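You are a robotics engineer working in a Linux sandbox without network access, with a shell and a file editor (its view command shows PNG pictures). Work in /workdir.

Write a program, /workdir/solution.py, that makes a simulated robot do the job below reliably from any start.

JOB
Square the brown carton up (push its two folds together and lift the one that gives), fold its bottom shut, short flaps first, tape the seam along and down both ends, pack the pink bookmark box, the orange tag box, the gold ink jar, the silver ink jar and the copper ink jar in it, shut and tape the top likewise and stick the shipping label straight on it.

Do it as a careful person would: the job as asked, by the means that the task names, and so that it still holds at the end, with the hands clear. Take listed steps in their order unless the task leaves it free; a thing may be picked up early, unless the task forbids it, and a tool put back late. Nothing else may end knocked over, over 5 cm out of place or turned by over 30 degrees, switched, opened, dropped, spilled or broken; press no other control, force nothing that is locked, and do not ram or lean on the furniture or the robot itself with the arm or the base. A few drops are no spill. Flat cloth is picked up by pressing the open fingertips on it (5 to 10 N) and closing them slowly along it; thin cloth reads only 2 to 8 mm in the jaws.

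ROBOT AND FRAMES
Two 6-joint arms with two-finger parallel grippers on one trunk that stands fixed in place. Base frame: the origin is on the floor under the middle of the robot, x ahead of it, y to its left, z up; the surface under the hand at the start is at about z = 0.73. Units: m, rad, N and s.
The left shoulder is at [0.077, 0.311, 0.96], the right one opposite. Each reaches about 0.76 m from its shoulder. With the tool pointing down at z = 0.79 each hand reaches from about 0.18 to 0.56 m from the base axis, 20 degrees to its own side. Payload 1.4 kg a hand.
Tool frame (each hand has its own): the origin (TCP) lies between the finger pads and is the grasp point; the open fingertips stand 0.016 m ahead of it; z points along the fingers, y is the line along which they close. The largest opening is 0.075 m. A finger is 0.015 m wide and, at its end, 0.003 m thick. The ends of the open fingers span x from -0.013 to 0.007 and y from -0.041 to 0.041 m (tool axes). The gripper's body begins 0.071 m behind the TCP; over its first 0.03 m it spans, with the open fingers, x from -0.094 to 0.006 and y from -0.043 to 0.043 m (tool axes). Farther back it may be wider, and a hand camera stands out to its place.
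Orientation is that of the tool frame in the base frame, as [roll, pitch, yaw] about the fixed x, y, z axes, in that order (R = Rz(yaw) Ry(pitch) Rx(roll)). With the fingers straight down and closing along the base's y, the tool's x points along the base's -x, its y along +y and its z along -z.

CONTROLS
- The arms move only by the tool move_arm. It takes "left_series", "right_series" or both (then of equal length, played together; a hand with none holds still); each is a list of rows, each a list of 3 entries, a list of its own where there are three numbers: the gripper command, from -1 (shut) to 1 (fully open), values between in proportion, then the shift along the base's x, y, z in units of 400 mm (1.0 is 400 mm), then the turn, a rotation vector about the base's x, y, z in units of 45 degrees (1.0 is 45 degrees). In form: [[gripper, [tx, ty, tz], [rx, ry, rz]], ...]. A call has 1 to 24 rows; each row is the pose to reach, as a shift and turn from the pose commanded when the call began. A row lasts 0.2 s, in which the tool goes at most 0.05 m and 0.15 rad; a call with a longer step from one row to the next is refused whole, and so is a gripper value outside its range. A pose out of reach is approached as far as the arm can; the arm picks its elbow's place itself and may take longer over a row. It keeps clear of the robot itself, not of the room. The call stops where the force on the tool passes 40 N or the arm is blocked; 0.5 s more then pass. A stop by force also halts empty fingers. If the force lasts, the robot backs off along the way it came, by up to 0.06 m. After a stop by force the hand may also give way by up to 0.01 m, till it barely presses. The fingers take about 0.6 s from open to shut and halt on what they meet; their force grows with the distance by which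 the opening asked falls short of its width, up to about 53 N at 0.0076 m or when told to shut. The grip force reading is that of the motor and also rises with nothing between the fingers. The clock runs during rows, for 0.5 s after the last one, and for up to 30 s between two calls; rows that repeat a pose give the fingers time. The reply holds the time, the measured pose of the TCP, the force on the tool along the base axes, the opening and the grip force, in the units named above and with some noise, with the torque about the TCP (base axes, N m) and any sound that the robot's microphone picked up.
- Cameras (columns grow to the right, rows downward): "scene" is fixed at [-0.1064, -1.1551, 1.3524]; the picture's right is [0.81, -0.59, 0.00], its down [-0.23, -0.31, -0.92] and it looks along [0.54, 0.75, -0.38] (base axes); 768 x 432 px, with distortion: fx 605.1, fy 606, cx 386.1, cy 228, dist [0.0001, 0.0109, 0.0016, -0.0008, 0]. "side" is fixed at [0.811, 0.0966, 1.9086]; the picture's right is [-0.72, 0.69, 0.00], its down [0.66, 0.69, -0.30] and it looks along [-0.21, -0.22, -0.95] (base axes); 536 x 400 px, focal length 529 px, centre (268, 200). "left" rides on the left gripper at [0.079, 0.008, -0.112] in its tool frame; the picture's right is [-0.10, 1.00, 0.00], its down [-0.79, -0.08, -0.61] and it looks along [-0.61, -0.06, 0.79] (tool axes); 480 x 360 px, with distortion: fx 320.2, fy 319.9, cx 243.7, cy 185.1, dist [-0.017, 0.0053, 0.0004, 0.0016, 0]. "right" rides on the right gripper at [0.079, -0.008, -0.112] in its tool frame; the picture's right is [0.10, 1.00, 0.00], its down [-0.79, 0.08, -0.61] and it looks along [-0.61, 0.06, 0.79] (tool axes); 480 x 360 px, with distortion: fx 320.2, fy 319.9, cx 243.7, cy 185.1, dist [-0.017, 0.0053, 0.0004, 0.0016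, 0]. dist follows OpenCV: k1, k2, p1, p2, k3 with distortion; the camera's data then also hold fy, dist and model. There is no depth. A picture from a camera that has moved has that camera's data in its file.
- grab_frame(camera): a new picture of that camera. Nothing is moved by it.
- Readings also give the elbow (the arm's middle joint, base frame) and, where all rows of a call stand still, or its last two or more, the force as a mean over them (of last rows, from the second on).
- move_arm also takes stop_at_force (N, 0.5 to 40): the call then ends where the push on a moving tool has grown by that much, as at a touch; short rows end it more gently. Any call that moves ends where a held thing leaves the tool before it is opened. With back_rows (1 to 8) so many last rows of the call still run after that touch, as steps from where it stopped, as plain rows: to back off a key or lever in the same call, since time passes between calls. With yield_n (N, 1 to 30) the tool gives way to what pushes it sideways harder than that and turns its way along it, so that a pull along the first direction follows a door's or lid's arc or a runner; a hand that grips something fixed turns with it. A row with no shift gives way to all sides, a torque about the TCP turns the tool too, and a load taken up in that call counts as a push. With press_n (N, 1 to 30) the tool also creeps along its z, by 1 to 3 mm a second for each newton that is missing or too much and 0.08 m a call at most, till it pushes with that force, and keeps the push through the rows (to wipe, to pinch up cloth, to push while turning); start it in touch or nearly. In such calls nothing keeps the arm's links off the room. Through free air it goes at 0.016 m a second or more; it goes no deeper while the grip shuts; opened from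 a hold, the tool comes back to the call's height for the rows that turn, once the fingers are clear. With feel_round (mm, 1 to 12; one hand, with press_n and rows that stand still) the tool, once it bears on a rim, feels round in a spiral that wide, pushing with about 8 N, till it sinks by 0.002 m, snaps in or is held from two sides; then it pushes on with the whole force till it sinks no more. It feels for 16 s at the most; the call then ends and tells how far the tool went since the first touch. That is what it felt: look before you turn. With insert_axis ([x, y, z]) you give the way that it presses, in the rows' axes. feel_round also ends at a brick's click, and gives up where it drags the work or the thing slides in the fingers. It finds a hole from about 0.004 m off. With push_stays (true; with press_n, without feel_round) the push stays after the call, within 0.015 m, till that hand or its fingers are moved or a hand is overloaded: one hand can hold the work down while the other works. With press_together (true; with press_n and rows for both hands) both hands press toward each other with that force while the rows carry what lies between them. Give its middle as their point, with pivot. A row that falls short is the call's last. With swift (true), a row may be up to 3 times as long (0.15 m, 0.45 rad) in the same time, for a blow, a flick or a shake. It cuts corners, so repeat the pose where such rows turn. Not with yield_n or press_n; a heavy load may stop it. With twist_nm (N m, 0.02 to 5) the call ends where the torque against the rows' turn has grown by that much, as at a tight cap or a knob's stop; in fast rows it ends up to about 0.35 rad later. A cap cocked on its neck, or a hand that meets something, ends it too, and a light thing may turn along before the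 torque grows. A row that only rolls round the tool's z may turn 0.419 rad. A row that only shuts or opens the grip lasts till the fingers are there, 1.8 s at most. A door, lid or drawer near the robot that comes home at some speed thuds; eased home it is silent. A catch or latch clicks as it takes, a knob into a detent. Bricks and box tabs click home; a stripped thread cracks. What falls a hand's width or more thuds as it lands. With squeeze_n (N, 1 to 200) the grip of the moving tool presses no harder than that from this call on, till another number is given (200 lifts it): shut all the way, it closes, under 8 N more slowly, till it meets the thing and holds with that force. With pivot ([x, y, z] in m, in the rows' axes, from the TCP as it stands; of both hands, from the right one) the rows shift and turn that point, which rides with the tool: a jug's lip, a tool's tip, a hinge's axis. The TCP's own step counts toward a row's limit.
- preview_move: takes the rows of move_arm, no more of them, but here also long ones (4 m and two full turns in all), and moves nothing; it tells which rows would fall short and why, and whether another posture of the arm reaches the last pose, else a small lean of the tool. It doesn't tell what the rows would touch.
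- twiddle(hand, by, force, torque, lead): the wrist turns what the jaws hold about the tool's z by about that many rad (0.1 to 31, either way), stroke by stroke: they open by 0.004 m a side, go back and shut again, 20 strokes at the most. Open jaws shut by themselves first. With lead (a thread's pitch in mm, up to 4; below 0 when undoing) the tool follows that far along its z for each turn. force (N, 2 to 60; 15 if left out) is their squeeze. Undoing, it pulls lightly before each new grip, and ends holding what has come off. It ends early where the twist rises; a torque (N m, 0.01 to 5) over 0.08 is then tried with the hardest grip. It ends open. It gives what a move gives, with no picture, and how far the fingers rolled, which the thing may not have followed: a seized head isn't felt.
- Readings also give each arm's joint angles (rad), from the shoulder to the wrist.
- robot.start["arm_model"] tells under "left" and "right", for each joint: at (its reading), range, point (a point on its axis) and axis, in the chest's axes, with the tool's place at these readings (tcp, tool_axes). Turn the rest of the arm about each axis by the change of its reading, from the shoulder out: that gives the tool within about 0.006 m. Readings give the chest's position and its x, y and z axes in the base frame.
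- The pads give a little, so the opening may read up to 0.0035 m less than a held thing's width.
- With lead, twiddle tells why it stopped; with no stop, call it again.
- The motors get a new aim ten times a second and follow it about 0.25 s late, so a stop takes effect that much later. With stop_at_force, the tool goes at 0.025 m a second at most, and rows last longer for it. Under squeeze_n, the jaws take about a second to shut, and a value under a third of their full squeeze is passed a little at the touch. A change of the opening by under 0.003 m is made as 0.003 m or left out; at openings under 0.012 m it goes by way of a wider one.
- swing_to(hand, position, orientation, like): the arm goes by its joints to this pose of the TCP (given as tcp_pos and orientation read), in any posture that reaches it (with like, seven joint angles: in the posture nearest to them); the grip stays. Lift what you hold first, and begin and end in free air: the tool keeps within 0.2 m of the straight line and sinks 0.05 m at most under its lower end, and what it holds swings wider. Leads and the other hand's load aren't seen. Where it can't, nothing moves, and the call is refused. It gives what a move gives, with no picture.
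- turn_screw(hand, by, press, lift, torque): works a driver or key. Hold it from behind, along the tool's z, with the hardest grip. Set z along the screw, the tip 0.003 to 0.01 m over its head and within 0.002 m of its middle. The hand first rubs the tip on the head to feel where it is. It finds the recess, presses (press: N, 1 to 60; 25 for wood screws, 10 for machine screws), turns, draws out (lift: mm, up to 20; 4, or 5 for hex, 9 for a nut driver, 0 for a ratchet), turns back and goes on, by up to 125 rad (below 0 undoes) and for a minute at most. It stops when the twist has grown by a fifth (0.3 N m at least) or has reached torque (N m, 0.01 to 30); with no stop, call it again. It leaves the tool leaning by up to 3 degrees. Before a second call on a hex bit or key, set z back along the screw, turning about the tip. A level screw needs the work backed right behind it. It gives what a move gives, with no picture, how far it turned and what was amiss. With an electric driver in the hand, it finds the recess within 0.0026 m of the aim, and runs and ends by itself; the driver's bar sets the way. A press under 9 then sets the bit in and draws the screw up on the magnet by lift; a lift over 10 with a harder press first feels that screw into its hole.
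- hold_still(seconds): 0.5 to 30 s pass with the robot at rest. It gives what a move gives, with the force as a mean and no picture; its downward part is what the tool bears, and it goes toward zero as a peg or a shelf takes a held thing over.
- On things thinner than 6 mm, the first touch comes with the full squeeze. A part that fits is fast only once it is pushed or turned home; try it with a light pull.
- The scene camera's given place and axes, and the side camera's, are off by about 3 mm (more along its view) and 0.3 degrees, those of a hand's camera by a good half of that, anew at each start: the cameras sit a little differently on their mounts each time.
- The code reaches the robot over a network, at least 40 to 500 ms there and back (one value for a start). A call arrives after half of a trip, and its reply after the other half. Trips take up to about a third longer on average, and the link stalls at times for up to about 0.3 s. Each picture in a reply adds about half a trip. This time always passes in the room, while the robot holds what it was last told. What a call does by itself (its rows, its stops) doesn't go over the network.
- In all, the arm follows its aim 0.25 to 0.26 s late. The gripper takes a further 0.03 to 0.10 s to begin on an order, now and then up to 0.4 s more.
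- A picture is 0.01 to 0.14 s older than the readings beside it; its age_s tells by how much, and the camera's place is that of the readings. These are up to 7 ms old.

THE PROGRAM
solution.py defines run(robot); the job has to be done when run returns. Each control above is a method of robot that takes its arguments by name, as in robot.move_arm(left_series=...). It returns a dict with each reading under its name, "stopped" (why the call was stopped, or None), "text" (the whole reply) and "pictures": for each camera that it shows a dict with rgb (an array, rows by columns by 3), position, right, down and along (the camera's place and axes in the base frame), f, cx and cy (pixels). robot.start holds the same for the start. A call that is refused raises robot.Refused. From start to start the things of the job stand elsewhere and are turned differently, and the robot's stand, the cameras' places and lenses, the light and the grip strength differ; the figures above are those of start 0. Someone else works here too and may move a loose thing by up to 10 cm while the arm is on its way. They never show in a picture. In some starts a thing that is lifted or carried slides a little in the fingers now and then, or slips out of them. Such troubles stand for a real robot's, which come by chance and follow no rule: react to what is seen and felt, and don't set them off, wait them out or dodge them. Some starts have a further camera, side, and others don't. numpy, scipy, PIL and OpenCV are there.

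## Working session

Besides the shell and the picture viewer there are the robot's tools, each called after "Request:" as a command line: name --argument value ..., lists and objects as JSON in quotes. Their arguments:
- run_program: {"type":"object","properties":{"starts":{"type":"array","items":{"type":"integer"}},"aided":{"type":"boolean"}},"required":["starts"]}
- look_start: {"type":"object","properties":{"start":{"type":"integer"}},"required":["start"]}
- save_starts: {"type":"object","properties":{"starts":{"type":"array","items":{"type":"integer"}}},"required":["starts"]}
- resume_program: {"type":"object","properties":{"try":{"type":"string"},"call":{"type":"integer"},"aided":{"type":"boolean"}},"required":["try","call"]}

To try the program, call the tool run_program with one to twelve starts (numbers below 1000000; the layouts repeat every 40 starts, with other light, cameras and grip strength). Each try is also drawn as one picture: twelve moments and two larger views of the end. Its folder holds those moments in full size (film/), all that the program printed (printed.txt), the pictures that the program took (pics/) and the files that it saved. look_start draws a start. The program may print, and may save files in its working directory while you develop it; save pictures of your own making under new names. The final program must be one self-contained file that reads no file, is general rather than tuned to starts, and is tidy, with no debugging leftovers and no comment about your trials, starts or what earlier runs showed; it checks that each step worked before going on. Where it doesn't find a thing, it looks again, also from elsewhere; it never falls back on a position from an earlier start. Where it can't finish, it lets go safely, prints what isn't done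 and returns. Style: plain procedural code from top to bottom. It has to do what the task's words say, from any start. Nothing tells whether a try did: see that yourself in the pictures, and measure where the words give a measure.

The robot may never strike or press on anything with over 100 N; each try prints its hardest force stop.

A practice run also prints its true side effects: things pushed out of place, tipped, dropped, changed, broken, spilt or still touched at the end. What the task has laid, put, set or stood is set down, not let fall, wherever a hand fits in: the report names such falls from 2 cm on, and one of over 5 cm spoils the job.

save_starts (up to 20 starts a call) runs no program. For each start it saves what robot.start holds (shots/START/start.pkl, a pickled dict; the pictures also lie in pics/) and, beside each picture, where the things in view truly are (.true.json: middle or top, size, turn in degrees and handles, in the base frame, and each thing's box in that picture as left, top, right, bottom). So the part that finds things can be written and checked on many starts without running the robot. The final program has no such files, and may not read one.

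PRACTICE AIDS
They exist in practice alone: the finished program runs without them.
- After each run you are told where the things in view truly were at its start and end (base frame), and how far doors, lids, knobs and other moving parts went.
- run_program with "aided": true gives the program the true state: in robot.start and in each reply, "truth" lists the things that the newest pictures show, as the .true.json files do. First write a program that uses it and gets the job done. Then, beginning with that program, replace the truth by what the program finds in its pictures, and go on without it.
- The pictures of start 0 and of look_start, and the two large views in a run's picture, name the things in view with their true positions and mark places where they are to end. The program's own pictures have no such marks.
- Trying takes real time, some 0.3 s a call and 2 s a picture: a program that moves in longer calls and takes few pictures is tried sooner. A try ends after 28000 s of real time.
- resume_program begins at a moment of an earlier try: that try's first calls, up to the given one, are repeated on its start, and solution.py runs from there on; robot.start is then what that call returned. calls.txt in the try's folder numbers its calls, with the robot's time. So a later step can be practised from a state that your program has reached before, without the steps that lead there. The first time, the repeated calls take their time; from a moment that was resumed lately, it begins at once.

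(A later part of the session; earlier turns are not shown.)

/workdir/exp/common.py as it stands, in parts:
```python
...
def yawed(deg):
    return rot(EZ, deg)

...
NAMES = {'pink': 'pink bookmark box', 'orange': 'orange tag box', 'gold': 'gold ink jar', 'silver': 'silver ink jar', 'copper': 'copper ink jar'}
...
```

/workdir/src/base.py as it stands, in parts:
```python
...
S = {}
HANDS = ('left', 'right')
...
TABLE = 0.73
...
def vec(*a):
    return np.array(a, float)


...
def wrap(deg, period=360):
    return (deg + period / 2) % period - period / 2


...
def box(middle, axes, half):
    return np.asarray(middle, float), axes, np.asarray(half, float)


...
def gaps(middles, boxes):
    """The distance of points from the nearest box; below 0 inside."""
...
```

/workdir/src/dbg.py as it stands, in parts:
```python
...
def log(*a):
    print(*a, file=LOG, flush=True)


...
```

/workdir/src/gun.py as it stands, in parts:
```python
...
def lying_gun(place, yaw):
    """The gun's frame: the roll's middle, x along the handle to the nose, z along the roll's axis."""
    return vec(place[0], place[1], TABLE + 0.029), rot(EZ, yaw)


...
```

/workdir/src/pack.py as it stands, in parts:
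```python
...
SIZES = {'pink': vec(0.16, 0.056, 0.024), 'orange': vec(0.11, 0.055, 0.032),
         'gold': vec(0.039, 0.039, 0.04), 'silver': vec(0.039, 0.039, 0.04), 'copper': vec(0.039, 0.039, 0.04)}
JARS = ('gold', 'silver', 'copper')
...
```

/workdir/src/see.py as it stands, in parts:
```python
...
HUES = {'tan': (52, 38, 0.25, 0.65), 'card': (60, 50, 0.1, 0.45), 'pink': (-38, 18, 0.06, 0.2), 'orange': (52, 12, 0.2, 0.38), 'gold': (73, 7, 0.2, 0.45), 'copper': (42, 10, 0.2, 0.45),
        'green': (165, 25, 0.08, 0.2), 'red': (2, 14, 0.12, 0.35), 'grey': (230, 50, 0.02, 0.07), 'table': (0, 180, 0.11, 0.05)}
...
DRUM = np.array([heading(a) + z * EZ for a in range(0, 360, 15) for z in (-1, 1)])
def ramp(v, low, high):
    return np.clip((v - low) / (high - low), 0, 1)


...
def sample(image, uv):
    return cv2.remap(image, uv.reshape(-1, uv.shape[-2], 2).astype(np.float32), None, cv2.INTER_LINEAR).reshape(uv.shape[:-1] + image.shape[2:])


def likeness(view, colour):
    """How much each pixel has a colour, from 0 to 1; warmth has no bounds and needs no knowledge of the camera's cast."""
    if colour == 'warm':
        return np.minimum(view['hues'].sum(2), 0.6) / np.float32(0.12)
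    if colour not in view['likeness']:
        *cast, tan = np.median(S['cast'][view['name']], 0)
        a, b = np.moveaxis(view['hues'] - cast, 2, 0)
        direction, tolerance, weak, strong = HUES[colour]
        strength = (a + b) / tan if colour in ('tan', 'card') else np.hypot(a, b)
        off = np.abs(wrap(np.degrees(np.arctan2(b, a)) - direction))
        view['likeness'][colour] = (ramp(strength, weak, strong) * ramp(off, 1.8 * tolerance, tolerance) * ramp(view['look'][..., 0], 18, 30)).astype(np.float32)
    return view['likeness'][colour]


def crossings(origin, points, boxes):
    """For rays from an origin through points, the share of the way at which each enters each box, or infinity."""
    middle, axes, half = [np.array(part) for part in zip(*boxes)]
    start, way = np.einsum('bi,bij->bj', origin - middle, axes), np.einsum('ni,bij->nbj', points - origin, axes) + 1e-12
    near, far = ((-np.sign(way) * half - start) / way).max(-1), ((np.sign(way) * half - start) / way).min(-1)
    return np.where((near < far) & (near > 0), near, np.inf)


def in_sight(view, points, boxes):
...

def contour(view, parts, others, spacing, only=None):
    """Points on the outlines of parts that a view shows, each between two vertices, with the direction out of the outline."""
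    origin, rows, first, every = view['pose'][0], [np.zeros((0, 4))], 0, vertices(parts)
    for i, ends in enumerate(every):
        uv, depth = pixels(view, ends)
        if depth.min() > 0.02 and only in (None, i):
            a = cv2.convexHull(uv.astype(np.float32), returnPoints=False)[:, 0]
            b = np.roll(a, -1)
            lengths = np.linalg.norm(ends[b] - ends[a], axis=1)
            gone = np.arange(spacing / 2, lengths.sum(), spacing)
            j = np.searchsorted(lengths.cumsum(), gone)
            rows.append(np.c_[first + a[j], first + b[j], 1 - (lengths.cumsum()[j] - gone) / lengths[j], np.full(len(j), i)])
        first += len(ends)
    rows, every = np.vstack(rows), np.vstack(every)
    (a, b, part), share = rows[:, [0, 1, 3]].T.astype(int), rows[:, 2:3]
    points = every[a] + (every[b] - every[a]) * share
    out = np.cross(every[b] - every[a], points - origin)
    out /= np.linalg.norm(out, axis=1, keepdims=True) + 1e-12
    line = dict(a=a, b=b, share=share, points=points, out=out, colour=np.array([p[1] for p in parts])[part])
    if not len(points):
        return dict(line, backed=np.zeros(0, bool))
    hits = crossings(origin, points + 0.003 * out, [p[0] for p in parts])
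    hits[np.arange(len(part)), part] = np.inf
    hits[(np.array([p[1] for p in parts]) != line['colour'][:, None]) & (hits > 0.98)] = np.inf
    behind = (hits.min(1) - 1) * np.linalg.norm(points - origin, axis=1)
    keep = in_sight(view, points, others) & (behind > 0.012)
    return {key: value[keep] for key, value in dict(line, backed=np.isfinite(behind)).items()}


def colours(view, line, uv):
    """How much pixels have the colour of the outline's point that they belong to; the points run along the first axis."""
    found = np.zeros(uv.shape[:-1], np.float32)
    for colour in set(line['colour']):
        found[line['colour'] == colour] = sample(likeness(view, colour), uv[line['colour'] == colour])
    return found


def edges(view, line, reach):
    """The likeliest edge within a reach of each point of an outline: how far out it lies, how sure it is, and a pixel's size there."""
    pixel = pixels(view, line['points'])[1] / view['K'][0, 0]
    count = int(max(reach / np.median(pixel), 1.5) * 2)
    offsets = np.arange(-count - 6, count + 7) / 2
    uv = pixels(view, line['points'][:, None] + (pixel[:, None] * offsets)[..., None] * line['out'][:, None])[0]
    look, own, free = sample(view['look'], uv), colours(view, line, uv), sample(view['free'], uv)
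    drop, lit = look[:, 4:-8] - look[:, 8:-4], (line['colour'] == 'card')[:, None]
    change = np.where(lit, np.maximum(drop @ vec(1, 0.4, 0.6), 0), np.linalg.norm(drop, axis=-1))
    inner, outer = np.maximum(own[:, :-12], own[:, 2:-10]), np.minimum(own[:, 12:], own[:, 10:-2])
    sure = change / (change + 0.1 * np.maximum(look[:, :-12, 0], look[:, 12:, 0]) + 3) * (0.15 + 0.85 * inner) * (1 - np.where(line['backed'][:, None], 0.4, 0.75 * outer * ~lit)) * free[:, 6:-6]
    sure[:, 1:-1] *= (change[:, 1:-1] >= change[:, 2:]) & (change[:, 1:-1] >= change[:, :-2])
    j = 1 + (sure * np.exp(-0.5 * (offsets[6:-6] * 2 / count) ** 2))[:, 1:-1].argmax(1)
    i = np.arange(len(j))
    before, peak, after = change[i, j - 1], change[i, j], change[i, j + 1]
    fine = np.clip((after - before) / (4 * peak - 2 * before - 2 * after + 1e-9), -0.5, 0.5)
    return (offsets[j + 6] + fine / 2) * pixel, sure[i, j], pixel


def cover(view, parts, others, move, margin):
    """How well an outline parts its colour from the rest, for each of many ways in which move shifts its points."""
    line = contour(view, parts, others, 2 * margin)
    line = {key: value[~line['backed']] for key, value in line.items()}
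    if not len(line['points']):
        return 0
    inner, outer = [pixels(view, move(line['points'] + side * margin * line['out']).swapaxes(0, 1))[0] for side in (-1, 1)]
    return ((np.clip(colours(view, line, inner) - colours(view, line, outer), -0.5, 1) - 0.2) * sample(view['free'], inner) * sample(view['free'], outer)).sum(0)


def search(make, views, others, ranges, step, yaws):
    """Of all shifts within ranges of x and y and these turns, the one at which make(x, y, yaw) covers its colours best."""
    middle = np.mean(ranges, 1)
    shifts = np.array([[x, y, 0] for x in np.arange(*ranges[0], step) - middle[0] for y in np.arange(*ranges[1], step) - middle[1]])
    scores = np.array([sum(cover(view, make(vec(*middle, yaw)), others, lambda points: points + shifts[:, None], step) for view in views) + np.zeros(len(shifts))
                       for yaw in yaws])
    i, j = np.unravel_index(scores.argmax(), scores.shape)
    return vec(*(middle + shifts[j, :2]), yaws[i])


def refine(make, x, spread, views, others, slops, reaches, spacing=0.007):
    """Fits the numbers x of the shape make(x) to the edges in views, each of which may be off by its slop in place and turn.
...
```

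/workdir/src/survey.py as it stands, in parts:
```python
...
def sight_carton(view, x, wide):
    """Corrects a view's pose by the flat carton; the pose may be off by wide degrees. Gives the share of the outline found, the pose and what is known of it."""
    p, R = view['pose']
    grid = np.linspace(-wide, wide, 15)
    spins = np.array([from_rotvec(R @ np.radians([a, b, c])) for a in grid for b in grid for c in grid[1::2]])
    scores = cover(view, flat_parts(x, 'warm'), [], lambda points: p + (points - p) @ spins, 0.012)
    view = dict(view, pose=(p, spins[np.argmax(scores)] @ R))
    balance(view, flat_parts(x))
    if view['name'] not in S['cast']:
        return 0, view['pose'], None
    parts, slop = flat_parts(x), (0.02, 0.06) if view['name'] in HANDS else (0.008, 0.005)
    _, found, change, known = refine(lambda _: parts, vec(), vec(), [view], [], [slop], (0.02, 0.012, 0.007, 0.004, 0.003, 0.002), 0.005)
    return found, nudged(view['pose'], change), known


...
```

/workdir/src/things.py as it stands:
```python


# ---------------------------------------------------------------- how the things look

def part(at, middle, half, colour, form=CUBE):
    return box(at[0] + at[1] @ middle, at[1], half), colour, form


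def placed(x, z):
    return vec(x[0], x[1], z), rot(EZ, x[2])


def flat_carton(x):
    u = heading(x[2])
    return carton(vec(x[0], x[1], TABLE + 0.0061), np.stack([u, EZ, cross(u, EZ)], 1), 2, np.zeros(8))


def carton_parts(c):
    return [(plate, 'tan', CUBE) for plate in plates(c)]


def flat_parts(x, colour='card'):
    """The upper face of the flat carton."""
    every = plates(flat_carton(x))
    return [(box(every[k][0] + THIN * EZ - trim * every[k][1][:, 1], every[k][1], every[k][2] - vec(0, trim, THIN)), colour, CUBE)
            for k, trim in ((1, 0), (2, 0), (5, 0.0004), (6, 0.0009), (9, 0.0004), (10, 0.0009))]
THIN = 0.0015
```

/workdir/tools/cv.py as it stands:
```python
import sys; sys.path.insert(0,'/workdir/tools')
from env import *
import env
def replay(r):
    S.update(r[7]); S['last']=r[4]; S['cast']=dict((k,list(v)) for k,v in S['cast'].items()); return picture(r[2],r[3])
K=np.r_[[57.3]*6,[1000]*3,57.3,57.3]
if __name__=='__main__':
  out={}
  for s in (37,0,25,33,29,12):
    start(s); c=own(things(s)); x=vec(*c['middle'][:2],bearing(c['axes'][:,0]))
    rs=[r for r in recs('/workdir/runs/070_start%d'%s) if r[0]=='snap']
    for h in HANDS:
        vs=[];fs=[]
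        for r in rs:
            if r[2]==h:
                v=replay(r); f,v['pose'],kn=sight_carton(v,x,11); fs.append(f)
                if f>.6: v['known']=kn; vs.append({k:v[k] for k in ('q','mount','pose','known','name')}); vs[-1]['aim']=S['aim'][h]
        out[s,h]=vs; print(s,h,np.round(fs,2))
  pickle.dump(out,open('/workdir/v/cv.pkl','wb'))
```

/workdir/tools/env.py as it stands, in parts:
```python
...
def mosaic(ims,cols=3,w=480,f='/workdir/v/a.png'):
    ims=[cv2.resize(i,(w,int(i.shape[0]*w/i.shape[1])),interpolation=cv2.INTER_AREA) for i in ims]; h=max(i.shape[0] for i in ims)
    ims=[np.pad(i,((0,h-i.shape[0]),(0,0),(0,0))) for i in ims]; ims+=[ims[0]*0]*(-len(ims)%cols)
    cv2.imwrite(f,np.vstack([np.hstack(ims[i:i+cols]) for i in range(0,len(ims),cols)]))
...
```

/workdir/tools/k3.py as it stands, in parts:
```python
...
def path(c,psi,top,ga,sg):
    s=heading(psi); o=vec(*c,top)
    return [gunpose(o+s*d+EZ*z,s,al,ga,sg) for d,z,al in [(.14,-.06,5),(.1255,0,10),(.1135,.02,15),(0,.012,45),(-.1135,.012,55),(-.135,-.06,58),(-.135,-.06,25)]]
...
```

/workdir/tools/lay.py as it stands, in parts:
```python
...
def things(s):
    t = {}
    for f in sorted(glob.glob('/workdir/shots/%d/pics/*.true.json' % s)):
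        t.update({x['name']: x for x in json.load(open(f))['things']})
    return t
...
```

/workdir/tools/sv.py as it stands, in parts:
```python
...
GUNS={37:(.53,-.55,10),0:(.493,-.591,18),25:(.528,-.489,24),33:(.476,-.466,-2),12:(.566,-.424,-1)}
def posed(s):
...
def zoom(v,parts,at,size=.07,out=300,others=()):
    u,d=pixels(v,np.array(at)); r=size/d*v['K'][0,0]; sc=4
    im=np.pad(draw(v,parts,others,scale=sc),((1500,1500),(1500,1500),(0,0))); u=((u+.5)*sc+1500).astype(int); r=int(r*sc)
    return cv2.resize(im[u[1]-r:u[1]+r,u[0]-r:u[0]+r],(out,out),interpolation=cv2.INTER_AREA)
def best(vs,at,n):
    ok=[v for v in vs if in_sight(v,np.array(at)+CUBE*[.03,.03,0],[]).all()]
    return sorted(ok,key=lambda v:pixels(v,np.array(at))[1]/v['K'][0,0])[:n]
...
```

View /workdir/v/a.png

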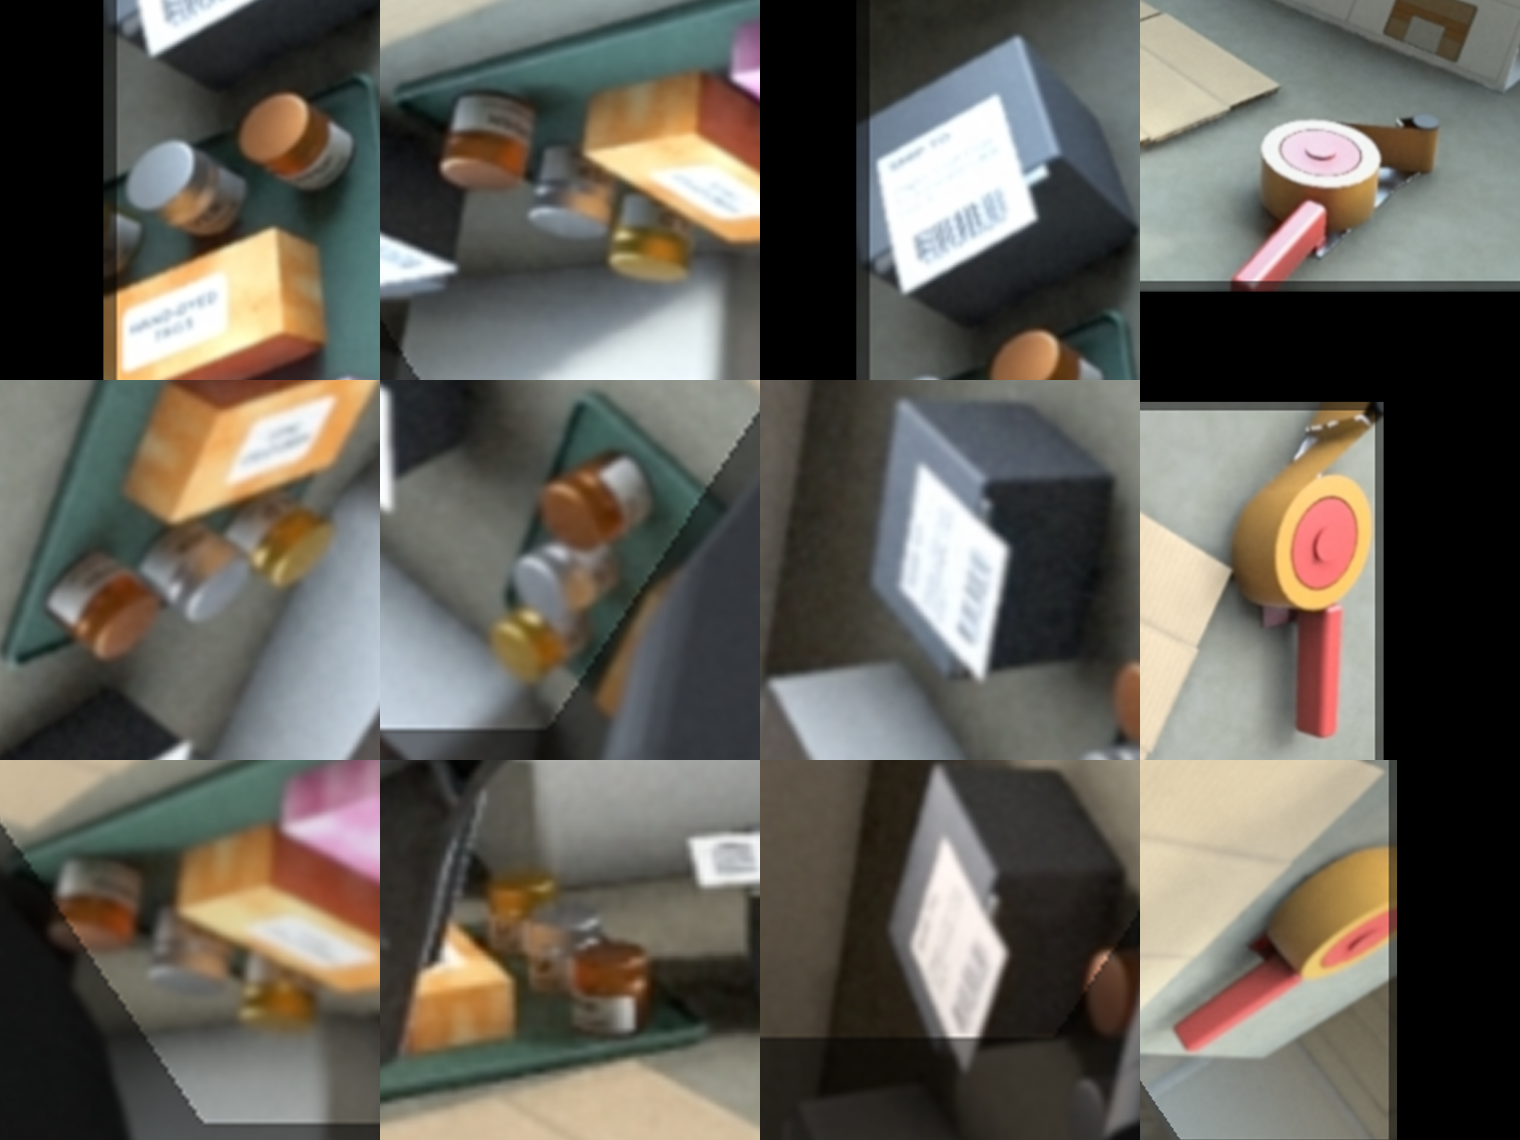

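```bash
cd /workdir && python3 - <<'E'
s=open('src/see.py').read()
a=s.index("HUES = "); b=s.index("CUBE =")
s=s[:a]+"""HUES = {'tan': (52, 38, 0.25, 0.65), 'card': (60, 50, 0.1, 0.45), 'pink': (-38, 18, 0.05, 0.18), 'orange': (50, 16, 0.17, 0.35),
        'gold': (73, 8, 0.15, 0.4), 'copper': (42, 11, 0.17, 0.4), 'green': (165, 28, 0.08, 0.2), 'red': (-5, 22, 0.1, 0.3), 'tape': (60, 14, 0.2, 0.4)}
"""+s[b:]
a=s.index("def likeness"); b=s.index("def crossings")
s=s[:a]+'''def likeness(view, colour):
    """How much each pixel has a colour, from 0 to 1; of warm and white only differences count."""
    if colour not in view['likeness']:
        *cast, tan = np.median(S['cast'].get(view['name'], [(-0.04, 0.07, 0.22)]), 0)
        (a, b), light = np.moveaxis(view['hues'] - cast, 2, 0), view['look'][..., 0]
        if colour == 'warm':
            like = np.minimum(a + b, 0.5) / 0.12
        elif colour == 'white':
            like = np.log(light) / 0.4 - np.maximum(np.hypot(a, b) - 0.15, 0) / 0.1
        elif colour == 'silver':
            like = ramp(0.5 * a + b, 0.08, -0.08) * ramp(np.abs(a - 0.4 * b), 0.16, 0.09)
        else:
            direction, tolerance, weak, strong = HUES[colour]
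            strength = (a + b) / tan if colour in ('tan', 'card') else np.hypot(a, b)
            like = ramp(strength, weak, strong) * ramp(np.abs(wrap(np.degrees(np.arctan2(b, a)) - direction)), 1.8 * tolerance, tolerance) * ramp(light, 18, 30)
        view['likeness'][colour] = like.astype(np.float32)
    return view['likeness'][colour]


'''+s[b:]
s=s.replace("(line['colour'] == 'card')[:, None]","np.isin(line['colour'], ('card', 'white'))[:, None]")
s=s.replace("look, own, free = sample(view['look'], uv), colours(view, line, uv),","look, own, free = sample(view['look'], uv), np.clip(colours(view, line, uv), 0, 1),")
s=s.replace('''def search(make, views, others, ranges, step, yaws):
    """Of all shifts within ranges of x and y and these turns, the one at which make(x, y, yaw) covers its colours best."""
    middle = np.mean(ranges, 1)
    shifts = np.array([[x, y, 0] for x in np.arange(*ranges[0], step) - middle[0] for y in np.arange(*ranges[1], step) - middle[1]])
    scores = np.array([sum(cover(view, make(vec(*middle, yaw)), others, lambda points: points + shifts[:, None], step) for view in views) + np.zeros(len(shifts))
                       for yaw in yaws])
    i, j = np.unravel_index(scores.argmax(), scores.shape)
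    return vec(*(middle + shifts[j, :2]), yaws[i])
''','''def search(make, views, others, middle, extent, step, yaws):
    """Of the free places within an extent of a middle and these turns, the one at which make(x, y, yaw) covers its colours best."""
    shifts = np.array([[x, y, 0] for x in np.arange(-extent[0], extent[0], step) for y in np.arange(-extent[1], extent[1], step)])
    scores = np.zeros((len(yaws), len(shifts)))
    for view in views:
        for i, yaw in enumerate(yaws):
            scores[i] += cover(view, make(vec(*middle[:2], yaw)), lambda points: points + shifts[:, None], step)
    if len(others):
        scores[:, gaps(make(vec(*middle[:2], 0))[0][0][0] + shifts, others) < 0.01] = -np.inf
    i, j = np.unravel_index(scores.argmax(), scores.shape)
    return vec(*(middle[:2] + shifts[j, :2]), yaws[i])
''')
s=s.replace('''def cover(view, parts, others, move, margin):''','''def cover(view, parts, move, margin):''')
s=s.replace("    line = contour(view, parts, others, 2 * margin)\n","    line = contour(view, parts, None, 1.5 * margin)\n")
s=s.replace("keep = in_sight(view, points, others) & (behind > 0.012)","keep = (behind > 0.012) & (others is None or in_sight(view, points, others))")
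s=s.replace('''    """Points on the outlines of parts that a view shows, each between two vertices, with the direction out of the outline."""''','''    """Points on the outlines of parts, each between two vertices, with the direction out of the outline.
    Where others is a list of boxes, only the points that the view shows."""''')
s=s.replace("if depth.min() > 0.02 and only in (None, i):","if depth.min() > 0.02:").replace("spacing, only=None)","spacing)")
open('src/see.py','w').write(s)
s=open('src/survey.py').read()
s=s.replace("flat_parts(x, 'warm'), [], lambda","flat_parts(x, 'warm'), lambda")
open('src/survey.py','w').write(s)
s=open('src/things.py').read()
s+='''

def thing_parts(name, x):
    """The parts by which a loose thing is known, at a place and turn x."""
    at = placed(x, TABLE)
    if name == 'flat':
        return flat_parts(x)
    if name == 'gun':
        return [part(at, vec(0, 0, 0.029), (0.055, 0.055, 0.024), 'tape', DRUM), part(at, vec(0, 0, 0.054), (0.038, 0.038, 0.001), 'red', DRUM),
                part(at, vec(-0.125, -0.025, 0.029), (0.065, 0.011, 0.015), 'red')]
    if name == 'label':
        return [part(at, vec(0, 0, 0.0752), (0.05, 0.038, 0.0002), 'white'), part(at, vec(0.033, 0, 0.037), (0.059, 0.06, 0.037), 'silver')]
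    if name == 'tray':
        return [part(at, vec(0, 0, 0.005), (0.125, 0.1, 0.005), 'green')]
    if name in JARS:
        return [part(at, vec(0, 0, 0.037), (0.0185, 0.0185, 0.006), name, DRUM)]
    return [part(at, vec(0, 0, 0.003 + SIZES[name][2] / 2), SIZES[name] / 2, name)]
'''
open('src/things.py','w').write(s)
E
cat > /tmp/g4.py <<'E'
import sys; sys.path.insert(0,'/workdir/tools')
from sv import *
ims=[]
for s in (0,25,12):
    vs,x=posed(s); t=things(s); g=GUNS[s]; G=lying_gun(vec(g[0],g[1],0)+yawed(g[2])@vec(.039,.005,0),g[2])
    X=lambda n,a=0:vec(*t[n]['centre'][:2],t[n]['yaw']+a)
    P=sum([thing_parts(k,X(n)) for k,n in NAMES.items()],[])+thing_parts('label',X('shipping label',90))+thing_parts('gun',vec(*G[0][:2],g[2]))
    for at,size,n in ((t['silver ink jar']['centre'],.1,1),(t['shipping label']['centre'],.1,1),(G[0]+G[1]@vec(-.05,-.02,.01),.15,2)):
        b=best(vs,at,n); ims+=[zoom(v,P,at,size,380) for v in b]+[np.zeros((380,380,3),np.uint8)]*(n-len(b))
mosaic(ims,4,380)
E
python3 /tmp/g4.py
```

```text
(no output)
```

View /workdir/v/a.png

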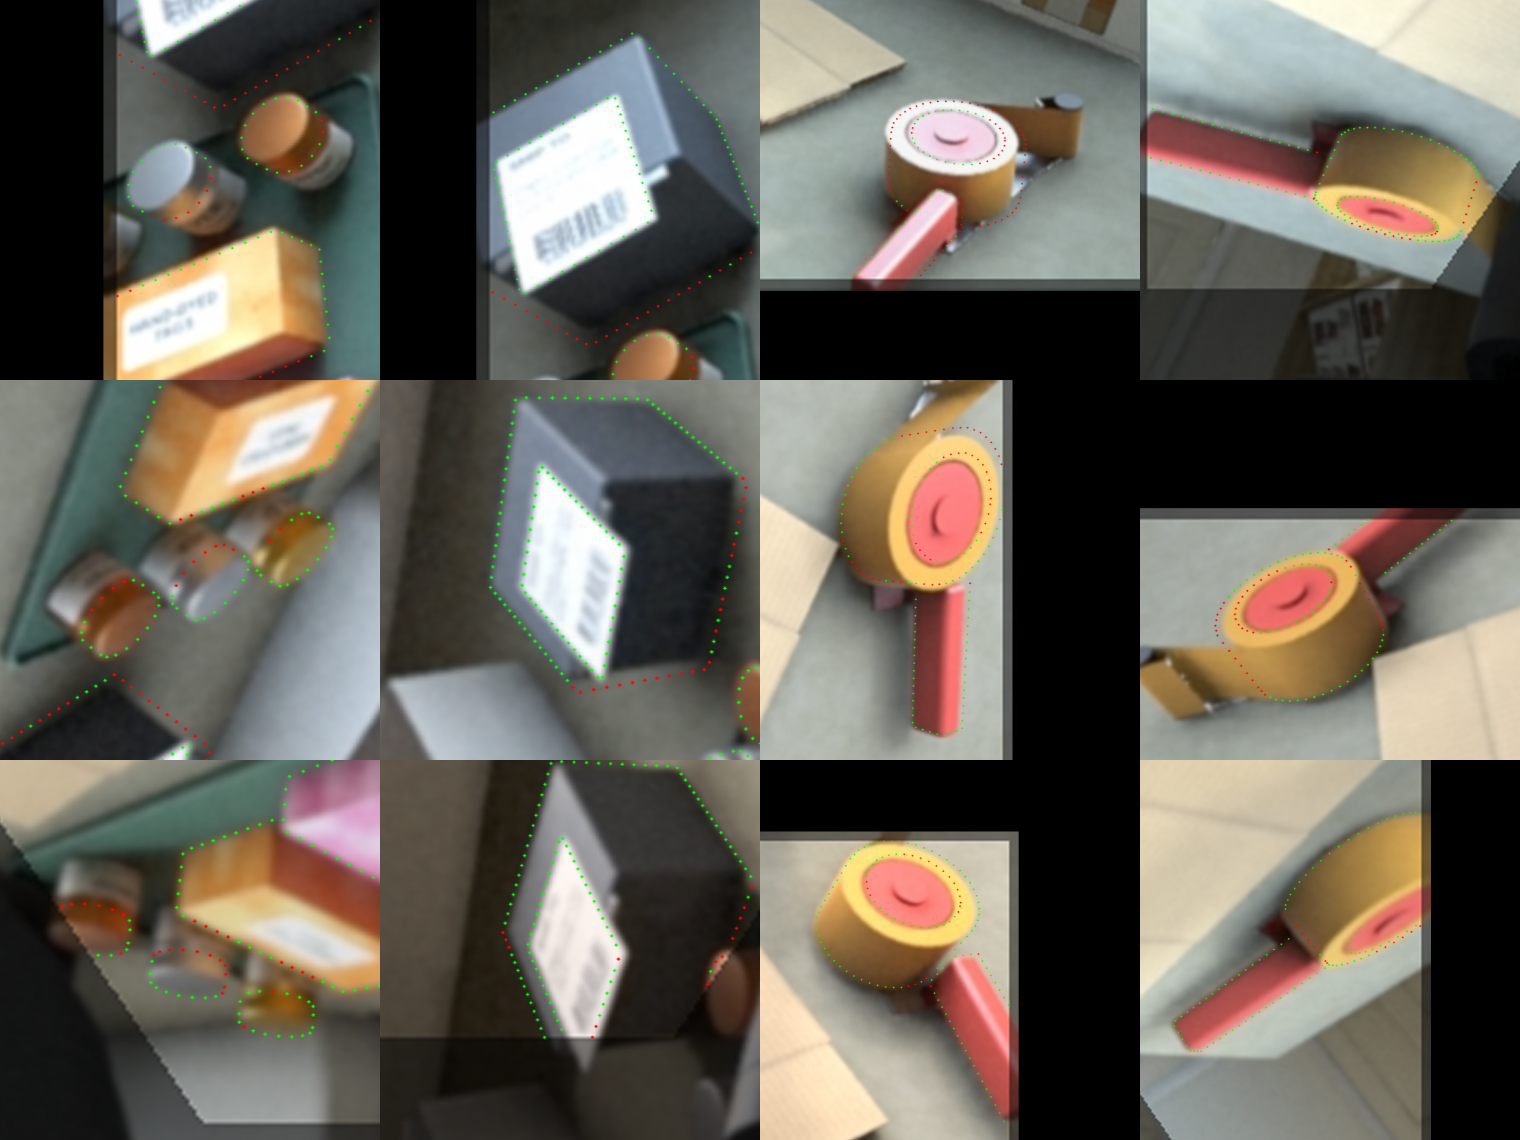

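```bash
cd /workdir && cat > /tmp/g5.py <<'E'
import sys; sys.path.insert(0,'/workdir/tools')
from sv import *
for s in (37,0,25,12,33):
    vs,x=posed(s); t=things(s); g=GUNS[s]; G=lying_gun(vec(g[0],g[1],0)+yawed(g[2])@vec(.039,.005,0),g[2])
    at=placed(vec(*G[0][:2],g[2]),TABLE)
    mk=lambda p:[part(at,vec(p[0],p[1],p[2]),(p[3],p[3],p[4]),'tape',DRUM),part(at,vec(p[0],p[1],p[5]),(p[6],p[6],.001),'red',DRUM),part(at,p[7:10],p[10:13],'red')]
    hv=[v for v in vs if v['name'] in HANDS]
    p,f,_,_=refine(mk,vec(0,0,.029,.055,.024,.054,.038,-.125,-.025,.029,.065,.011,.015),np.full(13,.005),hv,[],[(.001,.002)]*len(hv),(.01,.006,.004,.003))
    print(s,'gun',(p*1000).round(1),round(f,2))
    l=t['shipping label']; at=placed(vec(*l['centre'][:2],l['yaw']+90),TABLE)
    mk=lambda p:[part(at,p[:3],(p[3],p[4],.0002),'white'),part(at,p[5:8],p[8:11],'silver')]
    p,f,_,_=refine(mk,vec(0,0,.0752,.05,.038,.038,0,.037,.054,.06,.037),np.full(11,.005),hv,[],[(.001,.002)]*len(hv),(.01,.006,.004,.003))
    print(s,'label',(p*1000).round(1),round(f,2))
    for k in JARS:
        at=placed(vec(*t[NAMES[k]]['centre'][:2],0),TABLE); others=[box(t[n]['centre'],yawed(t[n]['yaw']),vec(*t[n]['size'])/2) for kk,n in NAMES.items() if kk!=k]
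        p,f,_,_=refine(lambda p:[part(at,p[:3],(p[3],p[3],p[4]),k,DRUM)],vec(0,0,.037,.0185,.006),np.full(5,.004),hv,others,[(.001,.002)]*len(hv),(.006,.004,.003),.004)
        print('   ',k,(p*1000).round(1),round(f,2))
E
python3 /tmp/g5.py
```

```text
37 gun [  -1.6    4.8   29.7   53.5   24.2   54.2   35.5 -125.2  -25.3   29.1   63.4   12.1   14.3] 0.78
37 label [-1.1 -0.4 74.5 51.5 38.4 35.1 -0.7 36.9 53.7 58.6 36.6] 0.93
    gold [-0.1 -0.2 36.4 18.2  8. ] 0.78
    silver [-0.1 -1.5 36.5 18.7  7.7] 0.54
    copper [-1.2 -1.2 35.2 19.   8.1] 0.89
0 gun [  -1.7    5.7   30.3   53.7   24.1   54.3   35.5 -125.   -24.9   29.4   64.3    9.3   15.6] 0.87
0 label [-0.4 -0.3 74.3 50.4 38.5 36.4 -0.6 36.7 53.  59.3 36.3] 0.89
    gold [-0.4 -0.8 38.2 17.5  5.7] 0.69
    silver [-0.3 -0.5 36.6 18.5  7.4] 0.57
    copper [-0.9 -0.5 35.2 18.8  8.4] 0.92
25 gun [  -2.5    6.    29.8   53.8   24.    53.6   35.3 -126.1  -20.5   30.    63.6    8.5   15.6] 0.8
25 label [ 0.3  0.3 74.5 51.6 39.4 35.8 -0.6 37.2 53.8 58.4 36.9] 0.92
    gold [-0.3 -0.4 36.  18.3  8. ] 0.87
    silver [ 0.   0.3 36.3 19.1  8. ] 0.54
    copper [-0.7 -1.4 36.2 19.2  7.9] 0.94
12 gun [  -2.7    5.9   30.1   53.6   24.2   53.7   35.6 -126.3  -21.1   29.7   62.9    9.4   14.8] 0.88
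12 label [-2.5 -1.3 74.5 51.3 38.7 34.7 -2.  36.8 53.8 58.  36.6] 0.81
    gold [-0.1 -0.3 36.1 17.3  5.1] 0.75
    silver [ 0.3 -1.2 41.2 18.6  0.2] 0.83
    copper [-1.6 -1.9 35.6 18.9  8.3] 0.76
33 gun [  -3.     7.2   29.5   53.5   24.    53.4   35.4 -125.9  -21.8   28.8   63.4   10.2   14.9] 0.82
33 label [-1.   1.2 74.5 50.7 39.7 35.3 -0.7 37.  53.7 58.7 37. ] 0.86
    gold [-1.2 -0.5 37.7 18.   6.2] 0.75
    silver [-3.  -3.  37.4 18.8  7.8] 0.53
    copper [-2.1 -0.2 35.4 19.2  7.8] 0.89
```

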